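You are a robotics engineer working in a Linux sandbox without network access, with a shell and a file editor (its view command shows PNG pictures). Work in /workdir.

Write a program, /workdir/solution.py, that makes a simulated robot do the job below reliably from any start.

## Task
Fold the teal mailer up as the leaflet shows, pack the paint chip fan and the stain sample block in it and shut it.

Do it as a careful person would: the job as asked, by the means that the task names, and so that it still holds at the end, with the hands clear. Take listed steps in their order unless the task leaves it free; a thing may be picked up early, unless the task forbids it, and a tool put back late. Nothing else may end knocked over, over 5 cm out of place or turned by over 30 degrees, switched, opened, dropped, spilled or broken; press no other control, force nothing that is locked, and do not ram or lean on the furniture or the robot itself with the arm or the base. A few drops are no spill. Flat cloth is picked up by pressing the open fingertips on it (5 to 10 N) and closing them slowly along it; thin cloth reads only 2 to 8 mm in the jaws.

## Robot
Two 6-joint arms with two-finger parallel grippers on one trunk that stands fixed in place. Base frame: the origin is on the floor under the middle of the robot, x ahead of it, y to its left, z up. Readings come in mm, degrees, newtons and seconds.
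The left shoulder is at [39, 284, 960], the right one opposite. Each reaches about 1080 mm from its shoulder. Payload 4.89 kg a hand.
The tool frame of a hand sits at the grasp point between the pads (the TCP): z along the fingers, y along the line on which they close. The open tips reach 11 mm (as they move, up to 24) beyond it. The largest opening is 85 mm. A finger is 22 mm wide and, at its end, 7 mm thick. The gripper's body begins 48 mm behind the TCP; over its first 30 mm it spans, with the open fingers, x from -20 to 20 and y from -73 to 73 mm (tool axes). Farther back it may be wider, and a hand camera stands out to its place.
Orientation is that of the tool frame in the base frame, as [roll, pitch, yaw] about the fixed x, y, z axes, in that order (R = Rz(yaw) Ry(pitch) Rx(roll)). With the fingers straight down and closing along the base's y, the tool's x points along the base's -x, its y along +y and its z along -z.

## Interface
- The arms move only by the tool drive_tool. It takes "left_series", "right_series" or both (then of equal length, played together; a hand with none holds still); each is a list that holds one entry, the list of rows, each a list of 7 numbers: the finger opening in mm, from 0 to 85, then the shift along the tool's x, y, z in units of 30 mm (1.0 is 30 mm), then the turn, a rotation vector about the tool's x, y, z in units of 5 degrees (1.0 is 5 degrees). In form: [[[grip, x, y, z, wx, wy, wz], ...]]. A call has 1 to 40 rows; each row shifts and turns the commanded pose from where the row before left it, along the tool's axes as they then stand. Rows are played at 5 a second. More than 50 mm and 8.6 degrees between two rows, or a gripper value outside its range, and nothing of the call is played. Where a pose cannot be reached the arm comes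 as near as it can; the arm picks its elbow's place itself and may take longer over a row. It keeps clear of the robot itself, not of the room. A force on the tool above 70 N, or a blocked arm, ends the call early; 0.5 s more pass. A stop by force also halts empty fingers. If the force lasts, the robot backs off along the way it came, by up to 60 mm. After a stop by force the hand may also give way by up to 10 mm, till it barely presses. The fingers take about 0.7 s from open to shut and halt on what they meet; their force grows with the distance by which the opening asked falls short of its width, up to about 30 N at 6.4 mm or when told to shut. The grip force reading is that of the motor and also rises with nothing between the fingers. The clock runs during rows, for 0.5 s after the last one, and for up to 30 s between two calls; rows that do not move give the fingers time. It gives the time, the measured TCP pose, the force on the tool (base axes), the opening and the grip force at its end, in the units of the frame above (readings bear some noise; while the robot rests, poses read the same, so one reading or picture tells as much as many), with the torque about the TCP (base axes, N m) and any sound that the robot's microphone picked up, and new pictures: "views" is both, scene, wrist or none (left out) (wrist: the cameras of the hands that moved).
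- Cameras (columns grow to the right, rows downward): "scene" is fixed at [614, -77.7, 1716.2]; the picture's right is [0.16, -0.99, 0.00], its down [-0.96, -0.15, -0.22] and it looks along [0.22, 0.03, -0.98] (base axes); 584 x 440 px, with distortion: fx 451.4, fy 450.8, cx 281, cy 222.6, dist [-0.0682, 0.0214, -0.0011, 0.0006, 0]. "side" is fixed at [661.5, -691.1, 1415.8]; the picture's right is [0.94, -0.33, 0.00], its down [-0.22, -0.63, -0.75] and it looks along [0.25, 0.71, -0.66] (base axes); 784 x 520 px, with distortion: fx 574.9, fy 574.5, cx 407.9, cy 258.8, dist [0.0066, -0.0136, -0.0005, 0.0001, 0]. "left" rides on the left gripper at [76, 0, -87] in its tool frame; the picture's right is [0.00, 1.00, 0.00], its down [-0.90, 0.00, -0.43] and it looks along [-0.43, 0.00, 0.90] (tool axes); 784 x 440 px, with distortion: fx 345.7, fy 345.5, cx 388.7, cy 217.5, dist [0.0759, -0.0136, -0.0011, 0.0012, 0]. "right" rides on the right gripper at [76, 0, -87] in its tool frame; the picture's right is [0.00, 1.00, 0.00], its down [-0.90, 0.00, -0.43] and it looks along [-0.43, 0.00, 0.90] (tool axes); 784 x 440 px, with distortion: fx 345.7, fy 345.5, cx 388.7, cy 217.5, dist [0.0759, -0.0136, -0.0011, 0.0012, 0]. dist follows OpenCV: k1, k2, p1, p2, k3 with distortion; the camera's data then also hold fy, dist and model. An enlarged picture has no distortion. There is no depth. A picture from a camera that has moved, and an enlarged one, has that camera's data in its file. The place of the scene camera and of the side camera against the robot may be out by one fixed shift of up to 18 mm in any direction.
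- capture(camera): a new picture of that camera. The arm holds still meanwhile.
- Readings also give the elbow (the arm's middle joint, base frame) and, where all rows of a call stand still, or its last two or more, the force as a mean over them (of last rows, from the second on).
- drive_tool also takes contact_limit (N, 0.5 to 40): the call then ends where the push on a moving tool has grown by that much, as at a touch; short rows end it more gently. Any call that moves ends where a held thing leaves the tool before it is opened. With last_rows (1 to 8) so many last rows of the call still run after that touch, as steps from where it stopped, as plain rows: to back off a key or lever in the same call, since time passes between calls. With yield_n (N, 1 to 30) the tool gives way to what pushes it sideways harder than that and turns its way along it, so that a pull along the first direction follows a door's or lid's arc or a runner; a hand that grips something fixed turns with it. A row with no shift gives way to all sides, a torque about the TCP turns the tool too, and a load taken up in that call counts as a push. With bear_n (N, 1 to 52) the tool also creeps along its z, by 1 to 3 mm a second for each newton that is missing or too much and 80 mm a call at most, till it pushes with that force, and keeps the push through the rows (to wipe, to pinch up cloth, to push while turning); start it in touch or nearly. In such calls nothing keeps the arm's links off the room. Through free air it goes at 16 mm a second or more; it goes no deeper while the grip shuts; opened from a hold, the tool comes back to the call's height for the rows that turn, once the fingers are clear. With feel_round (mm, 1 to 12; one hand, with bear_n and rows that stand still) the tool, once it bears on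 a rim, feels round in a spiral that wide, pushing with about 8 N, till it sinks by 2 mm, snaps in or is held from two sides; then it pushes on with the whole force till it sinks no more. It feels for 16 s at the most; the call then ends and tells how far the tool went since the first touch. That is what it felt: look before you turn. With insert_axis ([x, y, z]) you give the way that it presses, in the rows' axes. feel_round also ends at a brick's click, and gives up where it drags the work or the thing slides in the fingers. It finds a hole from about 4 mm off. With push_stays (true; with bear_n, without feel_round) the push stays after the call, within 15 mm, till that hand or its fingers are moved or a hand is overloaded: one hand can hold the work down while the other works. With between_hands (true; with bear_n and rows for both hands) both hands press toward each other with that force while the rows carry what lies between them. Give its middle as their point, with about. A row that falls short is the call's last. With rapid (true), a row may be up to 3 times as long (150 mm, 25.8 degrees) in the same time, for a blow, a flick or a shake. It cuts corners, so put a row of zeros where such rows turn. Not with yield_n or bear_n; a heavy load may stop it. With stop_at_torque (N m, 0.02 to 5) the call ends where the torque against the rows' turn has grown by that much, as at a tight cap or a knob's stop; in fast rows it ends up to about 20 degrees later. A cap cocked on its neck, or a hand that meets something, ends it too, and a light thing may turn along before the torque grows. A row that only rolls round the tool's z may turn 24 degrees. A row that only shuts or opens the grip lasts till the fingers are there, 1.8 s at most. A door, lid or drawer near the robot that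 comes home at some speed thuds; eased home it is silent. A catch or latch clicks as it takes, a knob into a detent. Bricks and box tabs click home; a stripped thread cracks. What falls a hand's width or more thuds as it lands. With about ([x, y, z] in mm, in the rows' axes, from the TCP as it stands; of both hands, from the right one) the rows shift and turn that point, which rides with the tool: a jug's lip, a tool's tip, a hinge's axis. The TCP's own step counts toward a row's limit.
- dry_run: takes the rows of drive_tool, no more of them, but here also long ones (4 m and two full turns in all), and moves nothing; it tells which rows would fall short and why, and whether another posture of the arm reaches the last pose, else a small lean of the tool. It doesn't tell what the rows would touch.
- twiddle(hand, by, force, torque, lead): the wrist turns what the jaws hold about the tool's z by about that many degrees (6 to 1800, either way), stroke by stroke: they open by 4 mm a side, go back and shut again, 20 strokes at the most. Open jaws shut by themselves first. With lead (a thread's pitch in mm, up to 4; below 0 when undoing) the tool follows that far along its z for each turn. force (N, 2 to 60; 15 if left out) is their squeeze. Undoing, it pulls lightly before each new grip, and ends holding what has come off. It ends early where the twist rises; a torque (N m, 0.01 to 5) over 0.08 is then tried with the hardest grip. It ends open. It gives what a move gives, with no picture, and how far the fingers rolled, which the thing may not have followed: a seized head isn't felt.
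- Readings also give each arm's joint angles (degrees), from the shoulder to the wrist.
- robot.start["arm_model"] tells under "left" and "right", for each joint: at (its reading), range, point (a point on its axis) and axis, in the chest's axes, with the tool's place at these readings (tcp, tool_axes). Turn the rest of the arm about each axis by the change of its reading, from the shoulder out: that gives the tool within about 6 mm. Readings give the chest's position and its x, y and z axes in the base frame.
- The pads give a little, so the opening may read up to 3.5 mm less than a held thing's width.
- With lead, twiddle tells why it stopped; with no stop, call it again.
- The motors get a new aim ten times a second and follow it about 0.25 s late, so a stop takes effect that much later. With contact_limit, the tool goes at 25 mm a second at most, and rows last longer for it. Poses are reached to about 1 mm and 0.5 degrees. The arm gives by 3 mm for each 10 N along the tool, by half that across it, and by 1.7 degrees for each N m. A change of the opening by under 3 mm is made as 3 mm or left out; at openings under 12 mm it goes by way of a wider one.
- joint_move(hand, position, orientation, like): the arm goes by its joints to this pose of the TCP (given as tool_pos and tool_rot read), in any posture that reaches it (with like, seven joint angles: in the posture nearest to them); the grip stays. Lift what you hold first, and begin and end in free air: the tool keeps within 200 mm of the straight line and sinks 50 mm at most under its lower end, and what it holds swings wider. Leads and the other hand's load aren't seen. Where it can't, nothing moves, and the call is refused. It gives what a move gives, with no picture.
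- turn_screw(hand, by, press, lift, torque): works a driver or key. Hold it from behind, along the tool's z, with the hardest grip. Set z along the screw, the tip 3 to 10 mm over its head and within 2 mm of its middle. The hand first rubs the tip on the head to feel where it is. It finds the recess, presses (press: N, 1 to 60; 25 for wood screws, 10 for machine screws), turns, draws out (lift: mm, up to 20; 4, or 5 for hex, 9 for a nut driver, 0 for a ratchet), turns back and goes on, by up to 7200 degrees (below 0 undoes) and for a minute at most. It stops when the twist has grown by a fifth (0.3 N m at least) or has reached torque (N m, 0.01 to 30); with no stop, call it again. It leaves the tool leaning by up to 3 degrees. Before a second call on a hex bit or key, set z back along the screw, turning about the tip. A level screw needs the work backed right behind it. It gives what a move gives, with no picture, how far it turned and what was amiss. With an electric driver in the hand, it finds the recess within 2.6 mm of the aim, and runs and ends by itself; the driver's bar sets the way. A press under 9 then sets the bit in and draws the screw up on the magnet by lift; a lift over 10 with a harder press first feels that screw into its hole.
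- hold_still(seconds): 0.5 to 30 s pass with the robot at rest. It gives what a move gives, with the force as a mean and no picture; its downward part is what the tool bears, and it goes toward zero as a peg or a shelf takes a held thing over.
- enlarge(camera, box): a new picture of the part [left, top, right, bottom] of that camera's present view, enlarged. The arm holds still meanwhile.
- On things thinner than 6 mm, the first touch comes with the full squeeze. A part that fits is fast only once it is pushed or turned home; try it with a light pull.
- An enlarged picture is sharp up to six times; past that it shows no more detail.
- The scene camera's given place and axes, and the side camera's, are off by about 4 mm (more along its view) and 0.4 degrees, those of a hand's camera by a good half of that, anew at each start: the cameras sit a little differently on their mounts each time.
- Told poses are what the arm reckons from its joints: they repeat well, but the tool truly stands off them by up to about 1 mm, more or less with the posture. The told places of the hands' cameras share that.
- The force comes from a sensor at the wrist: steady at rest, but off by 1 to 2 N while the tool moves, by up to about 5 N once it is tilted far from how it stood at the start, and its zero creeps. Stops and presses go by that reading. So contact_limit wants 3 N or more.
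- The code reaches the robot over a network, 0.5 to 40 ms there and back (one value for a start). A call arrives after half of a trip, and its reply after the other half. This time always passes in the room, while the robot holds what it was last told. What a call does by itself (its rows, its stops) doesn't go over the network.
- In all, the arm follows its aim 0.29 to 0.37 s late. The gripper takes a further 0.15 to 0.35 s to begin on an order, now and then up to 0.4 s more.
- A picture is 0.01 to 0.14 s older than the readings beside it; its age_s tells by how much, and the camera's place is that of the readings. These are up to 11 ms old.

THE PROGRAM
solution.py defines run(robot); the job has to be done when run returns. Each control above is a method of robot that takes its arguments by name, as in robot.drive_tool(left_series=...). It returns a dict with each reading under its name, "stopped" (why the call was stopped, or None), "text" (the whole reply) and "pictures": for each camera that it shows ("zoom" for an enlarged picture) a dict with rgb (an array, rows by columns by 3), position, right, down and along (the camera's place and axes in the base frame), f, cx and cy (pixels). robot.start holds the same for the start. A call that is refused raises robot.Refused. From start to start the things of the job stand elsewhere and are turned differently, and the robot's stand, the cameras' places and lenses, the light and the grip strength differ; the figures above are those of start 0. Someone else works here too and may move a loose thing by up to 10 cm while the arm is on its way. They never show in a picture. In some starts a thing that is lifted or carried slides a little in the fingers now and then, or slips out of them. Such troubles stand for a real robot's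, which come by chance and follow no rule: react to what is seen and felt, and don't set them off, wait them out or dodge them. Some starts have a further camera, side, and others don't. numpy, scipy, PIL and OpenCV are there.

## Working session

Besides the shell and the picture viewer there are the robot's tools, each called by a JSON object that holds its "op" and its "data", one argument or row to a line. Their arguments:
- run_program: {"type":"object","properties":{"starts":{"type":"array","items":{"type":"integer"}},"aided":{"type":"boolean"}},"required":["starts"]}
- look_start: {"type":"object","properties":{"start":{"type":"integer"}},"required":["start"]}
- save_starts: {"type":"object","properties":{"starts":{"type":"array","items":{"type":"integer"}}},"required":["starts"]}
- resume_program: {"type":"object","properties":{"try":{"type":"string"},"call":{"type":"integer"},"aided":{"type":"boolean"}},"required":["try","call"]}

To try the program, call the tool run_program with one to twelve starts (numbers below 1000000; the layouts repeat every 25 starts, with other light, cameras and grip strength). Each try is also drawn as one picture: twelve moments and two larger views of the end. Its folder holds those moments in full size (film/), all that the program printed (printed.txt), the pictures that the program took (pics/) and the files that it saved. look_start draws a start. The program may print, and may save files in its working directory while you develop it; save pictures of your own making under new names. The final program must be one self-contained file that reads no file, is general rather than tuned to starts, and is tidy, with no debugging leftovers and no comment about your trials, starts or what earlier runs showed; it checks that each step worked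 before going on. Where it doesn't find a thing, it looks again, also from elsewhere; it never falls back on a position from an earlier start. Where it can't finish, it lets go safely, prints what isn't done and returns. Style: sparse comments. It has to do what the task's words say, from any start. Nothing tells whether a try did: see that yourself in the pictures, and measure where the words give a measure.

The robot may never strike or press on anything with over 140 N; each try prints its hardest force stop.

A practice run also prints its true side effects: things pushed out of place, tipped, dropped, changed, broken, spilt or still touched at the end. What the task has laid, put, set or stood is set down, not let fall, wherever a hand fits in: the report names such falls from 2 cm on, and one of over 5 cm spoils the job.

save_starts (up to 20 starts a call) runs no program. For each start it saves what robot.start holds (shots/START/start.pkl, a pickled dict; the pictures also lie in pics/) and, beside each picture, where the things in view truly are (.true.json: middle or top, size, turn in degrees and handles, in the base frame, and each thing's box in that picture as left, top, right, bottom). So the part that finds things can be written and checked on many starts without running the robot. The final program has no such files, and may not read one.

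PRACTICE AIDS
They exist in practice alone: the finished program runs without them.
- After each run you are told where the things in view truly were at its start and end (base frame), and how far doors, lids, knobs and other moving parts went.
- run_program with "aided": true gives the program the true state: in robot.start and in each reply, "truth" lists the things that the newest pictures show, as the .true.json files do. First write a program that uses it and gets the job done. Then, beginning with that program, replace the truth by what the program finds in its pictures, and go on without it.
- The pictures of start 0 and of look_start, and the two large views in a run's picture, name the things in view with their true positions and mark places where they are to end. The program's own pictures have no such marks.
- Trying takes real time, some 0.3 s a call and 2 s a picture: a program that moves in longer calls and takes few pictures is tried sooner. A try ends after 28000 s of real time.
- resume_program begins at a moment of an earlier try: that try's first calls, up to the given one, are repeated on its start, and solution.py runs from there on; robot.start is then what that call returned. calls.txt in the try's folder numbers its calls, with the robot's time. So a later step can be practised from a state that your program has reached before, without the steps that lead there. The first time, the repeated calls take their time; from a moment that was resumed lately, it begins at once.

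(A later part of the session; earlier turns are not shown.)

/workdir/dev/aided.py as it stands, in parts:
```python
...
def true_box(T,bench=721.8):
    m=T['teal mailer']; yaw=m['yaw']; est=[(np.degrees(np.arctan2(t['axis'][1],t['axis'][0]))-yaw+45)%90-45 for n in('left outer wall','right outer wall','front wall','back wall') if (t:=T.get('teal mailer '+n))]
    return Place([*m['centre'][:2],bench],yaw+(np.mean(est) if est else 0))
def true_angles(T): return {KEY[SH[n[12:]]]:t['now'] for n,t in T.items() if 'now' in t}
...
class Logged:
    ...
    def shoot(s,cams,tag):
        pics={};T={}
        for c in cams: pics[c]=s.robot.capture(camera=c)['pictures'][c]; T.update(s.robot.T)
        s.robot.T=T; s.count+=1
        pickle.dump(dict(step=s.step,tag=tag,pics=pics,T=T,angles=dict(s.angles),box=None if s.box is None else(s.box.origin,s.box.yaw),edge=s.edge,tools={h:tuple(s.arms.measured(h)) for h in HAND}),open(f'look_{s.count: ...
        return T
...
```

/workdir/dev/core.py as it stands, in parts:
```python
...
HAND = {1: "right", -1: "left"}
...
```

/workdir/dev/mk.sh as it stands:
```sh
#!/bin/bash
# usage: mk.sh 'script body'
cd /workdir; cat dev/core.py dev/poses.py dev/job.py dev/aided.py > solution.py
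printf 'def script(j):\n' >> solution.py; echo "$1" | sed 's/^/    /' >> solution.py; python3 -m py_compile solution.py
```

{"op": "run_program", "data": {
  "starts": [2,0],
  "aided": true
}}

```text
start 2: the program ran to its end; ended at 282 s after 104 calls; force stops 0; side effects: none; picture: runs/030_start2/film.png
truly, at the start (base frame, mm): teal mailer middle [771.0, 37.0, 723.0], turned -72.0 degrees; paint chip fan middle [674.0, 390.0, 731.0], turned 56.0 degrees; teal mailer inside top [775.0, 38.0, 725.0], turned -72.0 degrees; stain sample block middle [768.0, -239.0, 731.0], turned -39.0 degrees; teal mailer right front ear middle [728.0, -95.0, 723.0], turned to -0.0 degrees (shut 90.0, open 0.0); teal mailer right wall top middle [820.0, -115.0, 723.0], turned to -0.0 degrees (shut 90.0, open 0.0); teal mailer right inner wall middle [831.0, -148.0, 723.0], turned to -0.0 degrees (shut 90.0, open 0.0); teal mailer right outer wall middle [809.0, -82.0, 723.0], turned to -0.0 degrees (shut 90.0, open 0.0); teal mailer front wall middle [692.0, 11.0, 723.0], turned to 0.0 degrees (shut 90.0, open 0.0); teal mailer right back ear middle [883.0, -45.0, 723.0], turned to 0.0 degrees (shut 90.0, open 0.0); teal mailer left inner wall middle [711.0, 221.0, 723.0], turned to -0.0 degrees (shut 90.0, open 0.0); teal mailer left front ear middle [659.0, 119.0, 723.0], turned to -0.0 degrees (shut 90.0, open 0.0); teal mailer left wall top middle [722.0, 189.0, 723.0], turned to -0.0 degrees (shut 90.0, open 0.0); teal mailer left outer wall middle [732.0, 156.0, 723.0], turned to -0.0 degrees (shut 90.0, open 0.0); teal mailer back wall middle [850.0, 62.0, 723.0], turned to -0.0 degrees (shut 90.0, open 0.0); teal mailer right lid wing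 middle [960.0, -13.0, 723.0], turned to 0.0 degrees (shut 90.0, open 0.0)
truly, at the end (base frame, mm): teal mailer middle [588.0, 3.0, 723.0], turned -86.0 degrees; paint chip fan middle [674.0, 390.0, 731.0], turned 56.0 degrees; teal mailer inside top [592.0, 4.0, 725.0], turned -86.0 degrees; stain sample block middle [780.0, -329.0, 731.0], turned 0.0 degrees; teal mailer right wall top middle [599.0, -132.0, 774.0], turned to 31.5 degrees (shut 90.0, open 0.0); teal mailer right inner wall middle [597.0, -105.0, 792.0], turned to 71.1 degrees (shut 90.0, open 0.0); teal mailer left lid wing middle [691.0, 116.0, 818.0], turned to 8.0 degrees (shut 90.0, open 0.0); teal mailer left inner wall middle [573.0, 197.0, 724.0], turned to 0.0 degrees (shut 90.0, open 0.0); teal mailer right lid wing middle [710.0, -93.0, 816.0], turned to 0.0 degrees (shut 90.0, open 0.0); teal mailer left wall top middle [576.0, 163.0, 724.0], turned to 0.0 degrees (shut 90.0, open 0.0); teal mailer right front ear middle [550.0, -99.0, 760.0], turned to 66.0 degrees (shut 90.0, open 0.0); teal mailer right outer wall middle [597.0, -110.0, 747.0], turned to 48.9 degrees (shut 90.0, open 0.0); teal mailer left front ear middle [515.0, 111.0, 751.0], turned to 0.0 degrees (shut 90.0, open 0.0); teal mailer left back ear middle [644.0, 121.0, 751.0], turned to 0.1 degrees (shut 90.0, open 0.0); teal mailer right back ear middle [642.0, -92.0, 760.0], turned to 66.3 degrees (shut 90.0, open 0.0); teal mailer left outer wall middle [579.0, 128.0, 724.0], turned to 0.1 degrees (shut 90.0, open 0.0)
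truly, parts that move: teal mailer right front ear turns from 90 (shut) to 0 (open) degrees: -0 at the start, -0 to 125.9 on the way, 66 at the end; teal mailer right wall top turns from 90 (shut) to 0 (open) degrees: -0 at the start, -1 to 65 on the way, 31.5 at the end; teal mailer right inner wall turns from 90 (shut) to 0 (open) degrees: -0 at the start, -1.1 to 122.8 on the way, 71.1 at the end; teal mailer right outer wall turns from 90 (shut) to 0 (open) degrees: -0 at the start, -0 to 90.5 on the way, 48.9 at the end; teal mailer front wall turns from 90 (shut) to 0 (open) degrees: 0 at the start, 0 to 129.2 on the way, 64.2 at the end; teal mailer right back ear turns from 90 (shut) to 0 (open) degrees: 0 at the start, -10.8 to 129.7 on the way, 66.3 at the end; teal mailer left inner wall turns from 90 (shut) to 0 (open) degrees: -0 at the start, -0 to -0 on the way, 0 at the end; teal mailer left front ear turns from 90 (shut) to 0 (open) degrees: -0 at the start, -0 to -0 on the way, 0 at the end
TROUBLE roll 1 it did not stay as it should

start 0: the program ran to its end; ended at 281 s after 103 calls; force stops 0; side effects: none; picture: runs/030_start0/film.png
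truly, at the start (base frame, mm): teal mailer middle [762.0, -62.0, 723.0], turned -126.0 degrees; paint chip fan middle [820.0, 295.0, 731.0], turned 5.0 degrees; teal mailer inside top [765.0, -64.0, 725.0], turned -126.0 degrees; stain sample block middle [888.0, -322.0, 731.0], turned -148.0 degrees; teal mailer right inner wall middle [649.0, -219.0, 723.0], turned to -0.0 degrees (shut 90.0, open 0.0); teal mailer right wall top middle [668.0, -192.0, 723.0], turned to -0.0 degrees (shut 90.0, open 0.0); teal mailer right outer wall middle [689.0, -163.0, 723.0], turned to -0.0 degrees (shut 90.0, open 0.0); teal mailer right front ear middle [630.0, -106.0, 723.0], turned to -0.0 degrees (shut 90.0, open 0.0); teal mailer left front ear middle [762.0, 77.0, 723.0], turned to -0.0 degrees (shut 90.0, open 0.0); teal mailer right back ear middle [762.0, -201.0, 723.0], turned to 0.0 degrees (shut 90.0, open 0.0); teal mailer front wall middle [695.0, -14.0, 723.0], turned to 0.0 degrees (shut 90.0, open 0.0); teal mailer right lid wing middle [834.0, -243.0, 723.0], turned to 0.0 degrees (shut 90.0, open 0.0); teal mailer left outer wall middle [835.0, 39.0, 723.0], turned to -0.0 degrees (shut 90.0, open 0.0); teal mailer left wall top middle [855.0, 68.0, 723.0], turned to -0.0 degrees (shut 90.0, open 0.0); teal mailer left inner wall middle [875.0, 95.0, 723.0], turned to -0.0 degrees (shut 90.0, open 0.0); teal mailer back wall middle [829.0, -111.0, 723.0], turned to -0.0 degrees (shut 90.0, open 0.0)
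truly, at the end (base frame, mm): teal mailer middle [637.0, 1.0, 723.0], turned -84.0 degrees; paint chip fan middle [820.0, 295.0, 731.0], turned 5.0 degrees; teal mailer inside top [641.0, 2.0, 725.0], turned -84.0 degrees; stain sample block middle [870.0, -370.0, 731.0], turned -180.0 degrees; teal mailer right wall top middle [651.0, -133.0, 774.0], turned to 34.0 degrees (shut 90.0, open 0.0); teal mailer right inner wall middle [648.0, -106.0, 791.0], turned to 71.0 degrees (shut 90.0, open 0.0); teal mailer left lid wing middle [740.0, 117.0, 816.0], turned to 0.0 degrees (shut 90.0, open 0.0); teal mailer left inner wall middle [618.0, 194.0, 724.0], turned to -0.0 degrees (shut 90.0, open 0.0); teal mailer right front ear middle [601.0, -102.0, 760.0], turned to 66.0 degrees (shut 90.0, open 0.0); teal mailer right lid wing middle [759.0, -92.0, 818.0], turned to 8.5 degrees (shut 90.0, open 0.0); teal mailer left wall top middle [622.0, 161.0, 724.0], turned to 0.0 degrees (shut 90.0, open 0.0); teal mailer right outer wall middle [649.0, -112.0, 747.0], turned to 48.8 degrees (shut 90.0, open 0.0); teal mailer left back ear middle [691.0, 120.0, 751.0], turned to 0.2 degrees (shut 90.0, open 0.0); teal mailer left front ear middle [562.0, 107.0, 751.0], turned to 0.0 degrees (shut 90.0, open 0.0); teal mailer right back ear middle [693.0, -93.0, 760.0], turned to 66.1 degrees (shut 90.0, open 0.0); teal mailer left outer wall middle [625.0, 126.0, 724.0], turned to 0.1 degrees (shut 90.0, open 0.0)
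truly, parts that move: teal mailer right inner wall turns from 90 (shut) to 0 (open) degrees: -0 at the start, -1.2 to 122.1 on the way, 71 at the end; teal mailer right wall top turns from 90 (shut) to 0 (open) degrees: -0 at the start, -1 to 70.4 on the way, 34 at the end; teal mailer right outer wall turns from 90 (shut) to 0 (open) degrees: -0 at the start, -1.4 to 90.4 on the way, 48.8 at the end; teal mailer right front ear turns from 90 (shut) to 0 (open) degrees: -0 at the start, -0 to 127.1 on the way, 66 at the end; teal mailer left front ear turns from 90 (shut) to 0 (open) degrees: -0 at the start, -0 to -0 on the way, 0 at the end; teal mailer right back ear turns from 90 (shut) to 0 (open) degrees: 0 at the start, -10.2 to 127.9 on the way, 66.1 at the end; teal mailer front wall turns from 90 (shut) to 0 (open) degrees: 0 at the start, 0 to 129.1 on the way, 64.2 at the end; teal mailer right lid wing turns from 90 (shut) to 0 (open) degrees: 0 at the start, 0 to 29.6 on the way, 8.5 at the end
TROUBLE roll 1 it did not stay as it should
```

```bash
cd /workdir; for d in $(ls -d runs/* | tail -2); do echo $d; cat $d/log.txt | cut -c1-150; done
```

```text
runs/030_start0
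[7 t8] == find the mailer|[0 0] 0 
[18 t33] == move the stain sample block aside|[0 0] 0 
[21 t43] floor {1: np.float64(0.39999999999997726), -1: np.float64(-0.10000000000002274)}|[0 0] 0 
[27 t60] == slide the blank to the edge|[-3 -1] 1 
[34 t88] back|r[ 1  7 10]|l[ 4  2 37]|[-1 -1] 0 B=141 L=-45 lBE=-10 rBE=-10
[41 t104] == fold the back wall|[ 0 -1] 0 B=64 L=-20 rW=8
[46 t124] front|r[ 3  1 38]|[0 0] 0 F=129 B=64 L=-20 rW=8
[52 t138] == fold the front wall|[2 1] 1 F=64 B=63 L=-20 rW=8
[60 t158] == turn the mailer|[-1  4] 1 rW=8
[66 t180] front ear|l[ 0 -3 39]|[0 0] 0 F=65 B=60 L=-20 rW=8 rFE=127
[70 t192] back ear|l[ 0 -3 39]|[0 1] 0 F=63 B=67 L=-20 rW=8 rFE=64 rBE=128
[73 t207] outer|r[ 6  0 -1]|l[ 0  0 39]|[0 2] 2 F=58 B=57 L=-20
[79 t224] == crease 1|[-1  1] 2 rW=8 rFE=64 rBE=64 rO=40
[86 t249] rolled|[-1  1] 1 F=81 rW=8 rT=70 rI=78
[87 t251] squeezed 9.2|r[-1 -2  6]|[-1  2] 1 F=81 rW=8 rT=69 rI=111
[89 t255] squeezed 9.2|[-1  1] 0 F=78 rW=8 rT=60 rI=119
[91 t259] squeezed 9.2|[0 1] 0 F=77 rW=8 rT=58 rI=122
[93 t262] squeezed 9.2|[-1  1] 0 F=77 rW=8 rT=57 rI=122
[97 t269] pressed|[0 1] 1 rW=8 rFE=68 rBE=86 rO=50 rT=33 rI=83
[103 t281] == roll 1|[ 1 -4] 3 rW=8 rFE=66 rBE=66 rO=49 rT=34 rI=71
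[103 t281] trouble|[0 0] 0 rW=8 rFE=66 rBE=66 rO=49 rT=34 rI=71
runs/030_start2
[7 t8] == find the mailer|[0 0] 0 
[18 t32] == move the stain sample block aside|[0 0] 0 
[21 t42] floor {1: np.float64(-0.8000000000000682), -1: np.float64(-0.10000000000002274)}|[0 0] 0 
[27 t59] == slide the blank to the edge|[2 0] -1 
[34 t87] back|r[ 0  3 38]|l[-1  7  8]|[1 0] 0 B=141 L=-45 lBE=-11 rBE=-11
[41 t104] == fold the back wall|[ 0 -1] 0 B=64 L=-20 lW=8
[46 t125] front|l[-5 -1 39]|[1 0] 0 F=129 B=64 L=-20 lW=8
[52 t139] == fold the front wall|[-1  1] 0 F=65 B=64 L=-20 lW=8
[60 t159] == turn the mailer|[-1  5] 0 lW=8
[66 t180] front ear|l[ 1 -3 40]|[0 0] 0 F=66 B=60 L=-20 rFE=126
[70 t193] back ear|l[ 0 -4 40]|[0 0] 0 F=63 B=66 L=-20 rFE=63 rBE=130
[73 t208] outer|l[-1 -2 40]|[0 1] 1 F=58 B=57 L=-20
[79 t225] == crease 1|[-1  0] 1 lW=8 rFE=63 rBE=65 rO=40
  [86] stopped in row 28 (right hand): the held thing left the tool; the comm
[87 t251] rolled|[-2  2] 1 F=69 lW=8 rT=65 rI=83
[88 t253] squeezed 9.5|r[ 0 -3  5]|[-2  3] 1 F=69 lW=8 rT=64 rI=116
[90 t256] squeezed 9.2|[-1  3] 1 F=68 lW=8 rT=57 rI=123
[92 t260] squeezed 9.2|[-1  2] 1 F=68 lW=8 rT=56 rI=123
[94 t263] squeezed 9.2|[-1  2] 1 F=68 lW=8 rT=57 rI=123
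[98 t270] pressed|[-2  2] 1 lW=8 rFE=67 rBE=86 rO=50 rT=31 rI=85
[104 t282] == roll 1|[-1 -3] 3 lW=8 rFE=66 rBE=66 rO=49 rT=32 rI=71
[104 t282] trouble|[0 0] 0 lW=8 rFE=66 rBE=66 rO=49 rT=32 rI=71
```

```bash
cd /workdir
cat >> dev/aided.py <<'E'
def resume(j,edge,**ang):
    j.bench=721.8; j.edge=edge
    for h in HAND:
        if j.arms.goal[h].w<12: j.arms.goal[h]=j.arms.goal[h]._replace(w=0.0)
    T=j.shoot(['left','right'],'resume'); j.box=true_box(T); j.angles=dict(back=60,lid=-20,front=60); j.angles.update(true_angles(T)); j.angles.update(ang)
E
dev/mk.sh "resume(j,570); s=1
R2=[((113,4,95),102,53),((88,4,92),86,53),((68,2,84),66,53),((52,0,75),52,52),((44,2,62),50,48),((44,2,46),50,42),((52,-10,34),50,32),((60,-22,25),50,25)]
first=round_corner(s,*R2[0]); entry=on_back_end(-s,j.angles['back'],45)
j.arrive(-s,drawn_back(entry,90)); j.go({-s:[entry]},step=15); j.pinch(-s)
approach=[shifted(first,[s*x,-32,z]) for x,z in((135,-38),(95,-34),(40,-10),(3,0))]
j.arrive(s,approach[0]); j.go({s:approach[1:]},step=10); j.go({s:[first],-s:[on_back_end(-s,90,0)]},step=5,turn=4); j.log('first')
for st in R2[1:]:
    j.go({s:[round_corner(s,*st)]},step=6,turn=5); j.log(str(st))
shut=round_corner(s,(76.9,-42.9,24.5),50,24.5)
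for k in range(5):
    j.go({s:[shut._replace(w=0)]*4},step=4); j.log(f'sq {j.arms.measured(s).w}')
    if j.arms.heard('click'): break
    j.go({s:[round_corner(s,(64,-27.5,24.5),50,24.5)]*3},step=6); j.log('open')"
```

```text
(no output)
```

{"op": "resume_program", "data": {
  "try": "030_start2",
  "call": 81,
  "aided": true
}}

```text
start 2: the program ran to its end; ended at 239 s after 5 calls; force stops 0; side effects: none; picture: runs/031_start2/film.png
truly, at the start (base frame, mm): teal mailer middle [771.0, 37.0, 723.0], turned -72.0 degrees; paint chip fan middle [674.0, 390.0, 731.0], turned 56.0 degrees; teal mailer inside top [775.0, 38.0, 725.0], turned -72.0 degrees; stain sample block middle [768.0, -239.0, 731.0], turned -39.0 degrees; teal mailer right front ear middle [728.0, -95.0, 723.0], turned to -0.0 degrees (shut 90.0, open 0.0); teal mailer right wall top middle [820.0, -115.0, 723.0], turned to -0.0 degrees (shut 90.0, open 0.0); teal mailer right inner wall middle [831.0, -148.0, 723.0], turned to -0.0 degrees (shut 90.0, open 0.0); teal mailer right outer wall middle [809.0, -82.0, 723.0], turned to -0.0 degrees (shut 90.0, open 0.0); teal mailer front wall middle [692.0, 11.0, 723.0], turned to 0.0 degrees (shut 90.0, open 0.0); teal mailer right back ear middle [883.0, -45.0, 723.0], turned to 0.0 degrees (shut 90.0, open 0.0); teal mailer left inner wall middle [711.0, 221.0, 723.0], turned to -0.0 degrees (shut 90.0, open 0.0); teal mailer left front ear middle [659.0, 119.0, 723.0], turned to -0.0 degrees (shut 90.0, open 0.0); teal mailer left wall top middle [722.0, 189.0, 723.0], turned to -0.0 degrees (shut 90.0, open 0.0); teal mailer left outer wall middle [732.0, 156.0, 723.0], turned to -0.0 degrees (shut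 90.0, open 0.0); teal mailer back wall middle [850.0, 62.0, 723.0], turned to -0.0 degrees (shut 90.0, open 0.0); teal mailer right lid wing middle [960.0, -13.0, 723.0], turned to 0.0 degrees (shut 90.0, open 0.0)
truly, at the end (base frame, mm): teal mailer middle [564.0, -12.0, 762.0], turned -71.0 degrees; paint chip fan middle [674.0, 390.0, 731.0], turned 56.0 degrees; teal mailer inside top [568.0, -11.0, 760.0], turned -71.0 degrees; stain sample block middle [780.0, -329.0, 731.0], turned 0.0 degrees; teal mailer left lid wing middle [668.0, 135.0, 732.0], turned to 9.2 degrees (shut 90.0, open 0.0); teal mailer left back ear middle [588.0, 115.0, 727.0], turned to -0.1 degrees (shut 90.0, open 0.0); teal mailer lid middle [703.0, 36.0, 729.0], turned to -11.3 degrees (shut 90.0, open 0.0); teal mailer back wall middle [626.0, 9.0, 728.0], turned to 56.1 degrees (shut 90.0, open 0.0); teal mailer tuck flap middle [776.0, 62.0, 725.0], turned to 1.4 degrees (shut 90.0, open 0.0); teal mailer left outer wall middle [523.0, 106.0, 762.0], turned to 0.2 degrees (shut 90.0, open 0.0); teal mailer left wall top middle [512.0, 139.0, 762.0], turned to -0.7 degrees (shut 90.0, open 0.0); teal mailer left front ear middle [503.0, 86.0, 829.0], turned to -0.0 degrees (shut 90.0, open 0.0); teal mailer left inner wall middle [500.0, 171.0, 762.0], turned to -0.5 degrees (shut 90.0, open 0.0); teal mailer right lid wing middle [737.0, -63.0, 729.0], turned to -0.0 degrees (shut 90.0, open 0.0); teal mailer right back ear middle [655.0, -86.0, 748.0], turned to 64.8 degrees (shut 90.0, open 0.0); teal mailer front wall middle [540.0, -21.0, 830.0], turned to 57.7 degrees (shut 90.0, open 0.0)
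truly, parts that move: teal mailer right front ear turns from 90 (shut) to 0 (open) degrees: -0 at the start, -0 to 125.9 on the way, 63.3 at the end; teal mailer right wall top turns from 90 (shut) to 0 (open) degrees: -0 at the start, -1 to 0.1 on the way, 0.1 at the end; teal mailer right inner wall turns from 90 (shut) to 0 (open) degrees: -0 at the start, -1.1 to -0 on the way, -0.1 at the end; teal mailer right outer wall turns from 90 (shut) to 0 (open) degrees: -0 at the start, -0 to 88 on the way, 40.5 at the end; teal mailer front wall turns from 90 (shut) to 0 (open) degrees: 0 at the start, 0 to 129.2 on the way, 57.7 at the end; teal mailer right back ear turns from 90 (shut) to 0 (open) degrees: 0 at the start, -10.8 to 129.7 on the way, 64.8 at the end; teal mailer left inner wall turns from 90 (shut) to 0 (open) degrees: -0 at the start, -0.5 to -0 on the way, -0.5 at the end; teal mailer left front ear turns from 90 (shut) to 0 (open) degrees: -0 at the start, -0 to -0 on the way, -0 at the end
TROUBLE find the mailer the left hand missed its hold
```

```bash
cd /workdir; cat $(ls -d runs/* | tail -1)/log.txt | cut -c1-150; sed -n 77,83p runs/030_start2/calls.txt
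```

```text
[5 t239] trouble|[ 13 -27] 18 F=58 B=56 L=-11 lW=9 rBE=65
77 225.2 s drive_tool
78 225.2 s capture
79 225.3 s capture
80 228.6 s drive_tool
81 230.6 s drive_tool
82 232.5 s drive_tool
83 237.4 s drive_tool
```

{"op": "resume_program", "data": {
  "try": "030_start2",
  "call": 79,
  "aided": true
}}

```text
start 2: the program ran to its end; ended at 266 s after 22 calls; force stops 0; side effects: wj mailer back is still touched; wj mailer left back ear is still touched; wj mailer right side is still touched; wj mailer right inner is still touched; picture: runs/032_start2/film.png
truly, at the start (base frame, mm): teal mailer middle [771.0, 37.0, 723.0], turned -72.0 degrees; paint chip fan middle [674.0, 390.0, 731.0], turned 56.0 degrees; teal mailer inside top [775.0, 38.0, 725.0], turned -72.0 degrees; stain sample block middle [768.0, -239.0, 731.0], turned -39.0 degrees; teal mailer right front ear middle [728.0, -95.0, 723.0], turned to -0.0 degrees (shut 90.0, open 0.0); teal mailer right wall top middle [820.0, -115.0, 723.0], turned to -0.0 degrees (shut 90.0, open 0.0); teal mailer right inner wall middle [831.0, -148.0, 723.0], turned to -0.0 degrees (shut 90.0, open 0.0); teal mailer right outer wall middle [809.0, -82.0, 723.0], turned to -0.0 degrees (shut 90.0, open 0.0); teal mailer front wall middle [692.0, 11.0, 723.0], turned to 0.0 degrees (shut 90.0, open 0.0); teal mailer right back ear middle [883.0, -45.0, 723.0], turned to 0.0 degrees (shut 90.0, open 0.0); teal mailer left inner wall middle [711.0, 221.0, 723.0], turned to -0.0 degrees (shut 90.0, open 0.0); teal mailer left front ear middle [659.0, 119.0, 723.0], turned to -0.0 degrees (shut 90.0, open 0.0); teal mailer left wall top middle [722.0, 189.0, 723.0], turned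 to -0.0 degrees (shut 90.0, open 0.0); teal mailer left outer wall middle [732.0, 156.0, 723.0], turned to -0.0 degrees (shut 90.0, open 0.0); teal mailer back wall middle [850.0, 62.0, 723.0], turned to -0.0 degrees (shut 90.0, open 0.0); teal mailer right lid wing middle [960.0, -13.0, 723.0], turned to 0.0 degrees (shut 90.0, open 0.0)
truly, at the end (base frame, mm): teal mailer middle [591.0, 2.0, 724.0], turned -89.0 degrees; paint chip fan middle [674.0, 390.0, 731.0], turned 56.0 degrees; teal mailer inside top [595.0, 3.0, 726.0], turned -89.0 degrees; stain sample block middle [780.0, -329.0, 731.0], turned 0.0 degrees; teal mailer left back ear middle [641.0, 116.0, 754.0], turned to 0.2 degrees (shut 90.0, open 0.0); teal mailer right front ear middle [562.0, -88.0, 756.0], turned to 89.4 degrees (shut 90.0, open 0.0); teal mailer right inner wall middle [593.0, -84.0, 758.0], turned to 99.3 degrees (shut 90.0, open 0.0); teal mailer right outer wall middle [593.0, -91.0, 756.0], turned to 89.7 degrees (shut 90.0, open 0.0); teal mailer right wall top middle [593.0, -87.0, 788.0], turned to 81.0 degrees (shut 90.0, open 0.0); teal mailer left outer wall middle [589.0, 127.0, 724.0], turned to 0.3 degrees (shut 90.0, open 0.0); teal mailer left lid wing middle [654.0, 109.0, 835.0], turned to 8.0 degrees (shut 90.0, open 0.0); teal mailer right back ear middle [621.0, -87.0, 754.0], turned to 89.5 degrees (shut 90.0, open 0.0); teal mailer front wall middle [538.0, 2.0, 755.0], turned to 86.9 degrees (shut 90.0, open 0.0); teal mailer left wall top middle [589.0, 162.0, 724.0], turned to 0.0 degrees (shut 90.0, open 0.0); teal mailer back wall middle [643.0, 3.0, 756.0], turned to 90.3 degrees (shut 90.0, open 0.0); teal mailer left front ear middle [536.0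, 114.0, 754.0], turned to 0.0 degrees (shut 90.0, open 0.0)
truly, parts that move: teal mailer right front ear turns from 90 (shut) to 0 (open) degrees: -0 at the start, -0 to 125.9 on the way, 89.4 at the end; teal mailer right wall top turns from 90 (shut) to 0 (open) degrees: -0 at the start, -1 to 97.7 on the way, 81 at the end; teal mailer right inner wall turns from 90 (shut) to 0 (open) degrees: -0 at the start, -1.1 to 110.4 on the way, 99.3 at the end; teal mailer right outer wall turns from 90 (shut) to 0 (open) degrees: -0 at the start, -0 to 90.4 on the way, 89.7 at the end; teal mailer front wall turns from 90 (shut) to 0 (open) degrees: 0 at the start, 0 to 129.2 on the way, 86.9 at the end; teal mailer right back ear turns from 90 (shut) to 0 (open) degrees: 0 at the start, -10.8 to 129.7 on the way, 89.5 at the end; teal mailer left inner wall turns from 90 (shut) to 0 (open) degrees: -0 at the start, -0 to -0 on the way, 0 at the end; teal mailer left front ear turns from 90 (shut) to 0 (open) degrees: -0 at the start, -0 to -0 on the way, 0 at the end
DONE
```

```bash
cd /workdir; cat $(ls -d runs/* | tail -1)/log.txt | cut -c1-150
```

```text
[8 t244] first|r[ 5 -3  2]|[-1  3] 1 lW=8 rO=81 rT=7 rI=7
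[9 t245] ((88, 4, 92), 86, 53)|r[11 -3  4]|l[-7  2 -3]|[-4  0] -1 lW=8 rT=11 rI=8
[10 t247] ((68, 2, 84), 66, 53)|r[ 6 -1  2]|l[-5  0 -2]|[-3 -1] -1 lW=8 rT=47 rI=12
[11 t249] ((52, 0, 75), 52, 52)|[-1 -1] -1 F=85 lW=8 rT=68 rI=10
[12 t251] ((44, 2, 62), 50, 48)|[-2  0] -1 F=84 lW=8 rT=83 rI=10
  [13] stopped in row 2 (right hand): the held thing left the tool; the comma
[14 t253] ((44, 2, 46), 50, 42)|[0 0] 0 F=85 lW=8 rT=96 rI=20
  [15] stopped in row 2 (right hand): the held thing left the tool; the comma
[16 t255] ((52, -10, 34), 50, 32)|[-1  1] 0 F=85 lW=8 rT=98 rI=41
[17 t257] ((60, -22, 25), 50, 25)|[-1  0] 0 F=86 lW=8 rT=98 rI=58
[18 t259] sq 18.4|[-1  0] -1 F=86 lW=8 rT=70 rI=110
[19 t260] open|[-2  1] 0 F=83 lW=8 rT=78 rI=101
[20 t262] sq 19.3|[-1  0] -1 F=86 lW=8 rT=80 rI=101
[21 t264] open|[-1  1] 0 F=83 lW=8 rT=80 rI=99
  heard: click
[22 t266] sq 18.4|[0 0] 0 F=87 lW=8 rT=81 rI=99
```

```bash
cd /workdir; cat dev/core.py
```

```text
import re
from collections import namedtuple

import cv2
import numpy as np
from scipy.spatial.transform import Rotation

X, Y, Z = np.eye(3)
HAND = {1: "right", -1: "left"}
CARD = 2.8
Pose = namedtuple("Pose", "p R w")


Good = namedtuple("Good", "name hand length width")
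FAN, BLOCK = Good("paint chip fan", -1, 125, 42), Good("stain sample block", 1, 110, 50)
GOOD_HEIGHT = 18


class Trouble(Exception):
    pass


class Slipped(Trouble):
    pass


def unit(v):
    v = np.asarray(v, float)
    return v / np.linalg.norm(v)


def rot(axis, degrees):
    return Rotation.from_rotvec(unit(axis) * np.radians(degrees)).as_matrix()


def span(a, b, step):
    return np.linspace(a, b, int(np.ceil(abs(b - a) / step)) + 1)


# ---------------------------------------------------------------- the mailer
# Mailer frame: x to its right, y towards the lid, z up from the bench; mm.

def make_panels():
    """name: (parent, point on the crease, axis of the fold, outline on the flat blank)"""
    def both(half):
        return half + [(-x, y) for x, y in half[::-1]]

    panels = {
        "base": (None, None, None, both([(93.4, -51.4), (93.4, 51.4)])),
        "front": ("base", (0, -51.4), -X, both([(90, -114.2), (90, -51.4)])),
        "back": ("base", (0, 51.4), X, both([(90, 51.4), (90, 114.2)])),
        "lid": ("back", (0, 114.2), X, both([(82, 114.2), (82, 213.7)])),
        "tuck": ("lid", (0, 213.7), X,
                 both([(77, 213.7), (77, 248), (75.3, 256.4), (70.6, 263.6), (63.4, 268.3), (55, 270)])),
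    }
    ear = [(90, 54.5), (133.5, 54.5), (137, 58), (137, 96), (112, 110.5), (90, 112)]
    sides = {
        "front_ear": ("front", 90, [(x, -y) for x, y in ear]),
        "back_ear": ("back", 90, ear),
        "wing": ("lid", 82, [(82, 117), (92, 118.5), (105, 125), (120, 138.5), (135.5, 159), (135.5, 188), (82, 207)]),
        "outer": ("base", 93.4, [(93.4, -52.7), (156.3, -52.7), (156.3, 52.7), (93.4, 52.7)]),
        "top": ("outer", 156.3, [(156.3, -48.7), (163, -48.7), (163, 48.7), (156.3, 48.7)]),
        "inner": ("top", 163, [(163, -48.5), (223.6, -45.7), (223.6, 45.7), (163, 48.5)]),
    }
    for s in (1, -1):
        for name, (parent, x, outline) in sides.items():
            parent = (parent, s) if parent in sides else parent
            panels[name, s] = (parent, (s * x, 0), -s * Y, [(s * x, y) for x, y in outline])
    return {k: (*v[:3], np.array(v[3], float)) for k, v in panels.items()}


PANELS = make_panels()


def rim(outline, spacing):
    """Points along an outline and the directions of its edges there."""
    points, directions = [], []
    for a, b in zip(outline, np.roll(outline, -1, 0)):
        count = int(np.linalg.norm(b - a) / spacing) + 1
        points += [[*(a + (b - a) * (k + 0.5) / count), 0] for k in range(count)]
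        directions += [[*unit(b - a), 0]] * count
    return np.array(points), np.array(directions)


RIMS = {name: rim(panel[3], 7) for name, panel in PANELS.items()}


def panel_frames(angles):
    """Rotation and shift that carry each panel from the flat blank to its folded place."""
    frames = {}
    for name, (parent, point, axis, _) in PANELS.items():
        if parent is None:
            frames[name] = np.eye(3), np.zeros(3)
            continue
        R, t = frames[parent]
        turn = cv2.Rodrigues(axis * np.radians(angles.get(name, 0.0)))[0]
        hinge = np.array([*point, CARD / 2])
        frames[name] = R @ turn, t + R @ (hinge - turn @ hinge)
    return frames


def inside(outline, points):
    edge = np.roll(outline, -1, 0) - outline
    d = points[:, None, :2] - outline
    side = edge[:, 0] * d[..., 1] - edge[:, 1] * d[..., 0]
    return (side >= 0).all(1) | (side <= 0).all(1)


# ---------------------------------------------------------------- hand poses

def reach(width):
    """How far the fingertips stand beyond the TCP at this opening."""
    return 24.1 + 0.97 * (np.sqrt(57.15 ** 2 - (width / 2 - 5.6) ** 2) - 56.88)


def aim(wrist, camera=-Y):
    """Tool axes with the wrist in the one direction from the tips and the camera towards the other."""
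    z = -unit(wrist)
    x = unit(camera - z * (z @ camera))
    return np.stack([x, np.cross(z, x), z], 1)


def lean(right=0.0, back=0.0):
    return unit([np.tan(np.radians(right)), np.tan(np.radians(back)), 1])


HOME = aim(Z, -X)


def bearing(R):
    """The tool's lean from upright, as a rotation vector, and its twist from HOME."""
    axis = np.cross(-Z, R[:, 2])
    swing = axis / np.sinc(np.arccos(np.clip(-R[2, 2], -1, 1)) / np.pi)
    camera = Rotation.from_rotvec(-swing).apply(R[:, 0])
    return np.array([*swing, np.arctan2(-camera[1], -camera[0])])


def between(a, b, share):
    """A pose on the way from a to b that never winds the wrist past its limit."""
    *swing, twist = (1 - share) * bearing(a.R) + share * bearing(b.R)
    R = Rotation.from_rotvec(swing).as_matrix() @ rot(Z, np.degrees(twist)) @ HOME
    return Pose(a.p + share * (b.p - a.p), R, a.w + share * (b.w - a.w))


def to_arm(s, point):
    """The level way from a point to the axis about which this arm swings."""
    return np.array([60 - point[0], -420 * s - point[1], 0])


def reaching(s, point):
    """The direction of the wrist: upright, or leaning home where that is out of reach."""
    way = to_arm(s, point)
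    return Z + unit(way) * np.tan(np.radians(np.clip((np.linalg.norm(way) - 890) / 4, 0, 28)))


def tips_at(point, R, width=0.0):
    return Pose(np.asarray(point, float) - R[:, 2] * reach(width), R, width)


def finger_points(width):
    """Points on the edges of both fingers, in tool axes from the middle between the tips."""
    pad = [(x, y, -z) for x in (-11, 11) for y in (0, 6.5) for z in range(0, 38, 2)]
    back = [(x, 12.5, -z) for x in (-7, 7) for z in range(7, 42, 2)]
    end = [(x, y, 0) for x in range(-11, 12, 2) for y in (0, 3, 6.5)]
    one = np.array(pad + back + end) + [0, width / 2, 0]
    return np.vstack([one, one * [1, -1, 1]])


def standing(x, y, z, R, width=0.0):
    """Fingers whose lowest point is at height z."""
    return tips_at([x, y, z - (finger_points(width) @ R[2]).min()], R, width)


def against(panel, at, angles, R, gap=0.0):
    """Shut fingers touching the outer face of a panel near the place `at` of the flat blank."""
    F, t = panel_frames(angles)[panel]
    points = finger_points(0) @ R.T @ F + [*at, 0]
    depth = points[inside(PANELS[panel][3], points), 2].max()
    return tips_at(F @ [*at, -depth - gap] + t, R)


def astride(panel, at, angles, wrist, camera, width):
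    """Jaws on both faces of a panel; the directions are those of the flat blank."""
    F, t = panel_frames(angles)[panel]
    return Pose(F @ ([*at, CARD / 2] + unit(wrist) * reach(CARD)) + t, F @ aim(wrist, camera), width)


def shifted(pose, by, width=None):
    return Pose(pose.p + np.asarray(by, float), pose.R, pose.w if width is None else width)


def drawn_back(pose, by, width=None):
    return shifted(pose, -pose.R[:, 2] * by, width)


class Place:
    """A level frame on the bench."""

    def __init__(self, origin, yaw):
        self.origin, self.yaw, self.R = np.array(origin, float), float(yaw), rot(Z, yaw)

    def point(self, p):
        return self.origin + np.asarray(p, float) @ self.R.T

    def local(self, p):
        return (np.asarray(p, float) - self.origin) @ self.R

    def pose(self, pose):
        return Pose(self.point(pose.p), self.R @ pose.R, pose.w)

    def turn_to(self, other):
        return (other.yaw - self.yaw + 180) % 360 - 180

    def way_to(self, other, steps=12):
        return [Place(self.origin + f * (other.origin - self.origin), self.yaw + f * self.turn_to(other))
                for f in np.linspace(0, 1, steps + 1)]

    def near(self, other, shift, turn):
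        return np.linalg.norm((other.origin - self.origin)[:2]) < shift and abs(self.turn_to(other)) < turn


# ---------------------------------------------------------------- the arms

class Arms:
    def __init__(self, robot):
        self.robot, self.reply, self.sounds = robot, robot.start, ""
        self.goal = {s: self.measured(s) for s in HAND}

    def read(self, s, name):
        return np.array(self.reply[f"{HAND[s]}_{name}"], float)

    def measured(self, s):
        R = Rotation.from_euler("xyz", self.read(s, "tool_rot"), degrees=True).as_matrix()
        return Pose(self.read(s, "tool_pos"), R, float(np.clip(self.read(s, "width"), 0, 85)))

    def force(self, s):
        return self.read(s, "mean force" if f"{HAND[s]}_mean force" in self.reply else "ft_force")

    def rows(self, paths, step, turn):
        rows, poses = {s: [] for s in paths}, {s: [self.goal[s]] for s in paths}
        for i in range(max(map(len, paths.values()))):
            legs = {}
            for s, path in paths.items():
                a, b = poses[s][-1], path[min(i, len(path) - 1)]
                legs[s] = a, b, Rotation.from_matrix(a.R.T @ b.R).as_rotvec(degrees=True)
            n = max(int(max(np.linalg.norm(b.p - a.p) / step, np.linalg.norm(v) / turn) - 1e-6) + 1
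                    for a, b, v in legs.values())
            for s, (a, b, v) in legs.items():
                shift, dR = (b.p - a.p) / n, Rotation.from_rotvec(v / n, degrees=True).as_matrix()
                for k in range(1, n + 1):
                    last = poses[s][-1]
                    width = b.w if abs(b.w - a.w) < 1e-6 or k == n else a.w + (b.w - a.w) * k / n
                    rows[s].append([float(x) for x in (width, *(last.R.T @ shift / 30), *(v / n / 5))])
                    poses[s].append(Pose(last.p + shift, last.R @ dR, width))
        return rows, poses

    def move(self, paths, step=40.0, turn=8.0, laden=False, **options):
        """Drive one or both hands through their poses; tells whether a touch ended the move."""
        while len(next(iter(paths.values()))):
            rows, poses = self.rows(paths, step, turn)
            self.reply = self.robot.drive_tool(**{f"{HAND[s]}_series": [rows[s][:40]] for s in paths}, **options)
            self.sounds += "".join(line for line in self.reply["text"].splitlines() if line.startswith("heard"))
            stopped = self.reply["stopped"]
            for s in paths:
                self.goal[s] = poses[s][:41][-1]
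                if stopped or "bear_n" in options:
                    self.sync(s)
            if stopped and "as much as was asked" in stopped:
                return True
            if stopped and (laden or "left the tool" not in stopped):
                raise (Slipped if "left the tool" in stopped else Trouble)(stopped)
            row = re.search(r"row (\d+)", stopped or "")
            paths = {s: poses[s][min(int(row[1]), len(rows[s])) if row else 41:] for s in paths}
        return False

    def heard(self, sound):
        """Whether this sound came since the last asking."""
        sounds, self.sounds = self.sounds, ""
        return sound in sounds

    def sync(self, *hands):
        """In free air the commanded pose is the measured one."""
        for s in hands:
            self.goal[s] = self.measured(s)._replace(w=self.goal[s].w)

    def settle(self, s, rows=2, **options):
        return self.move({s: [self.goal[s]] * rows}, **options)
```

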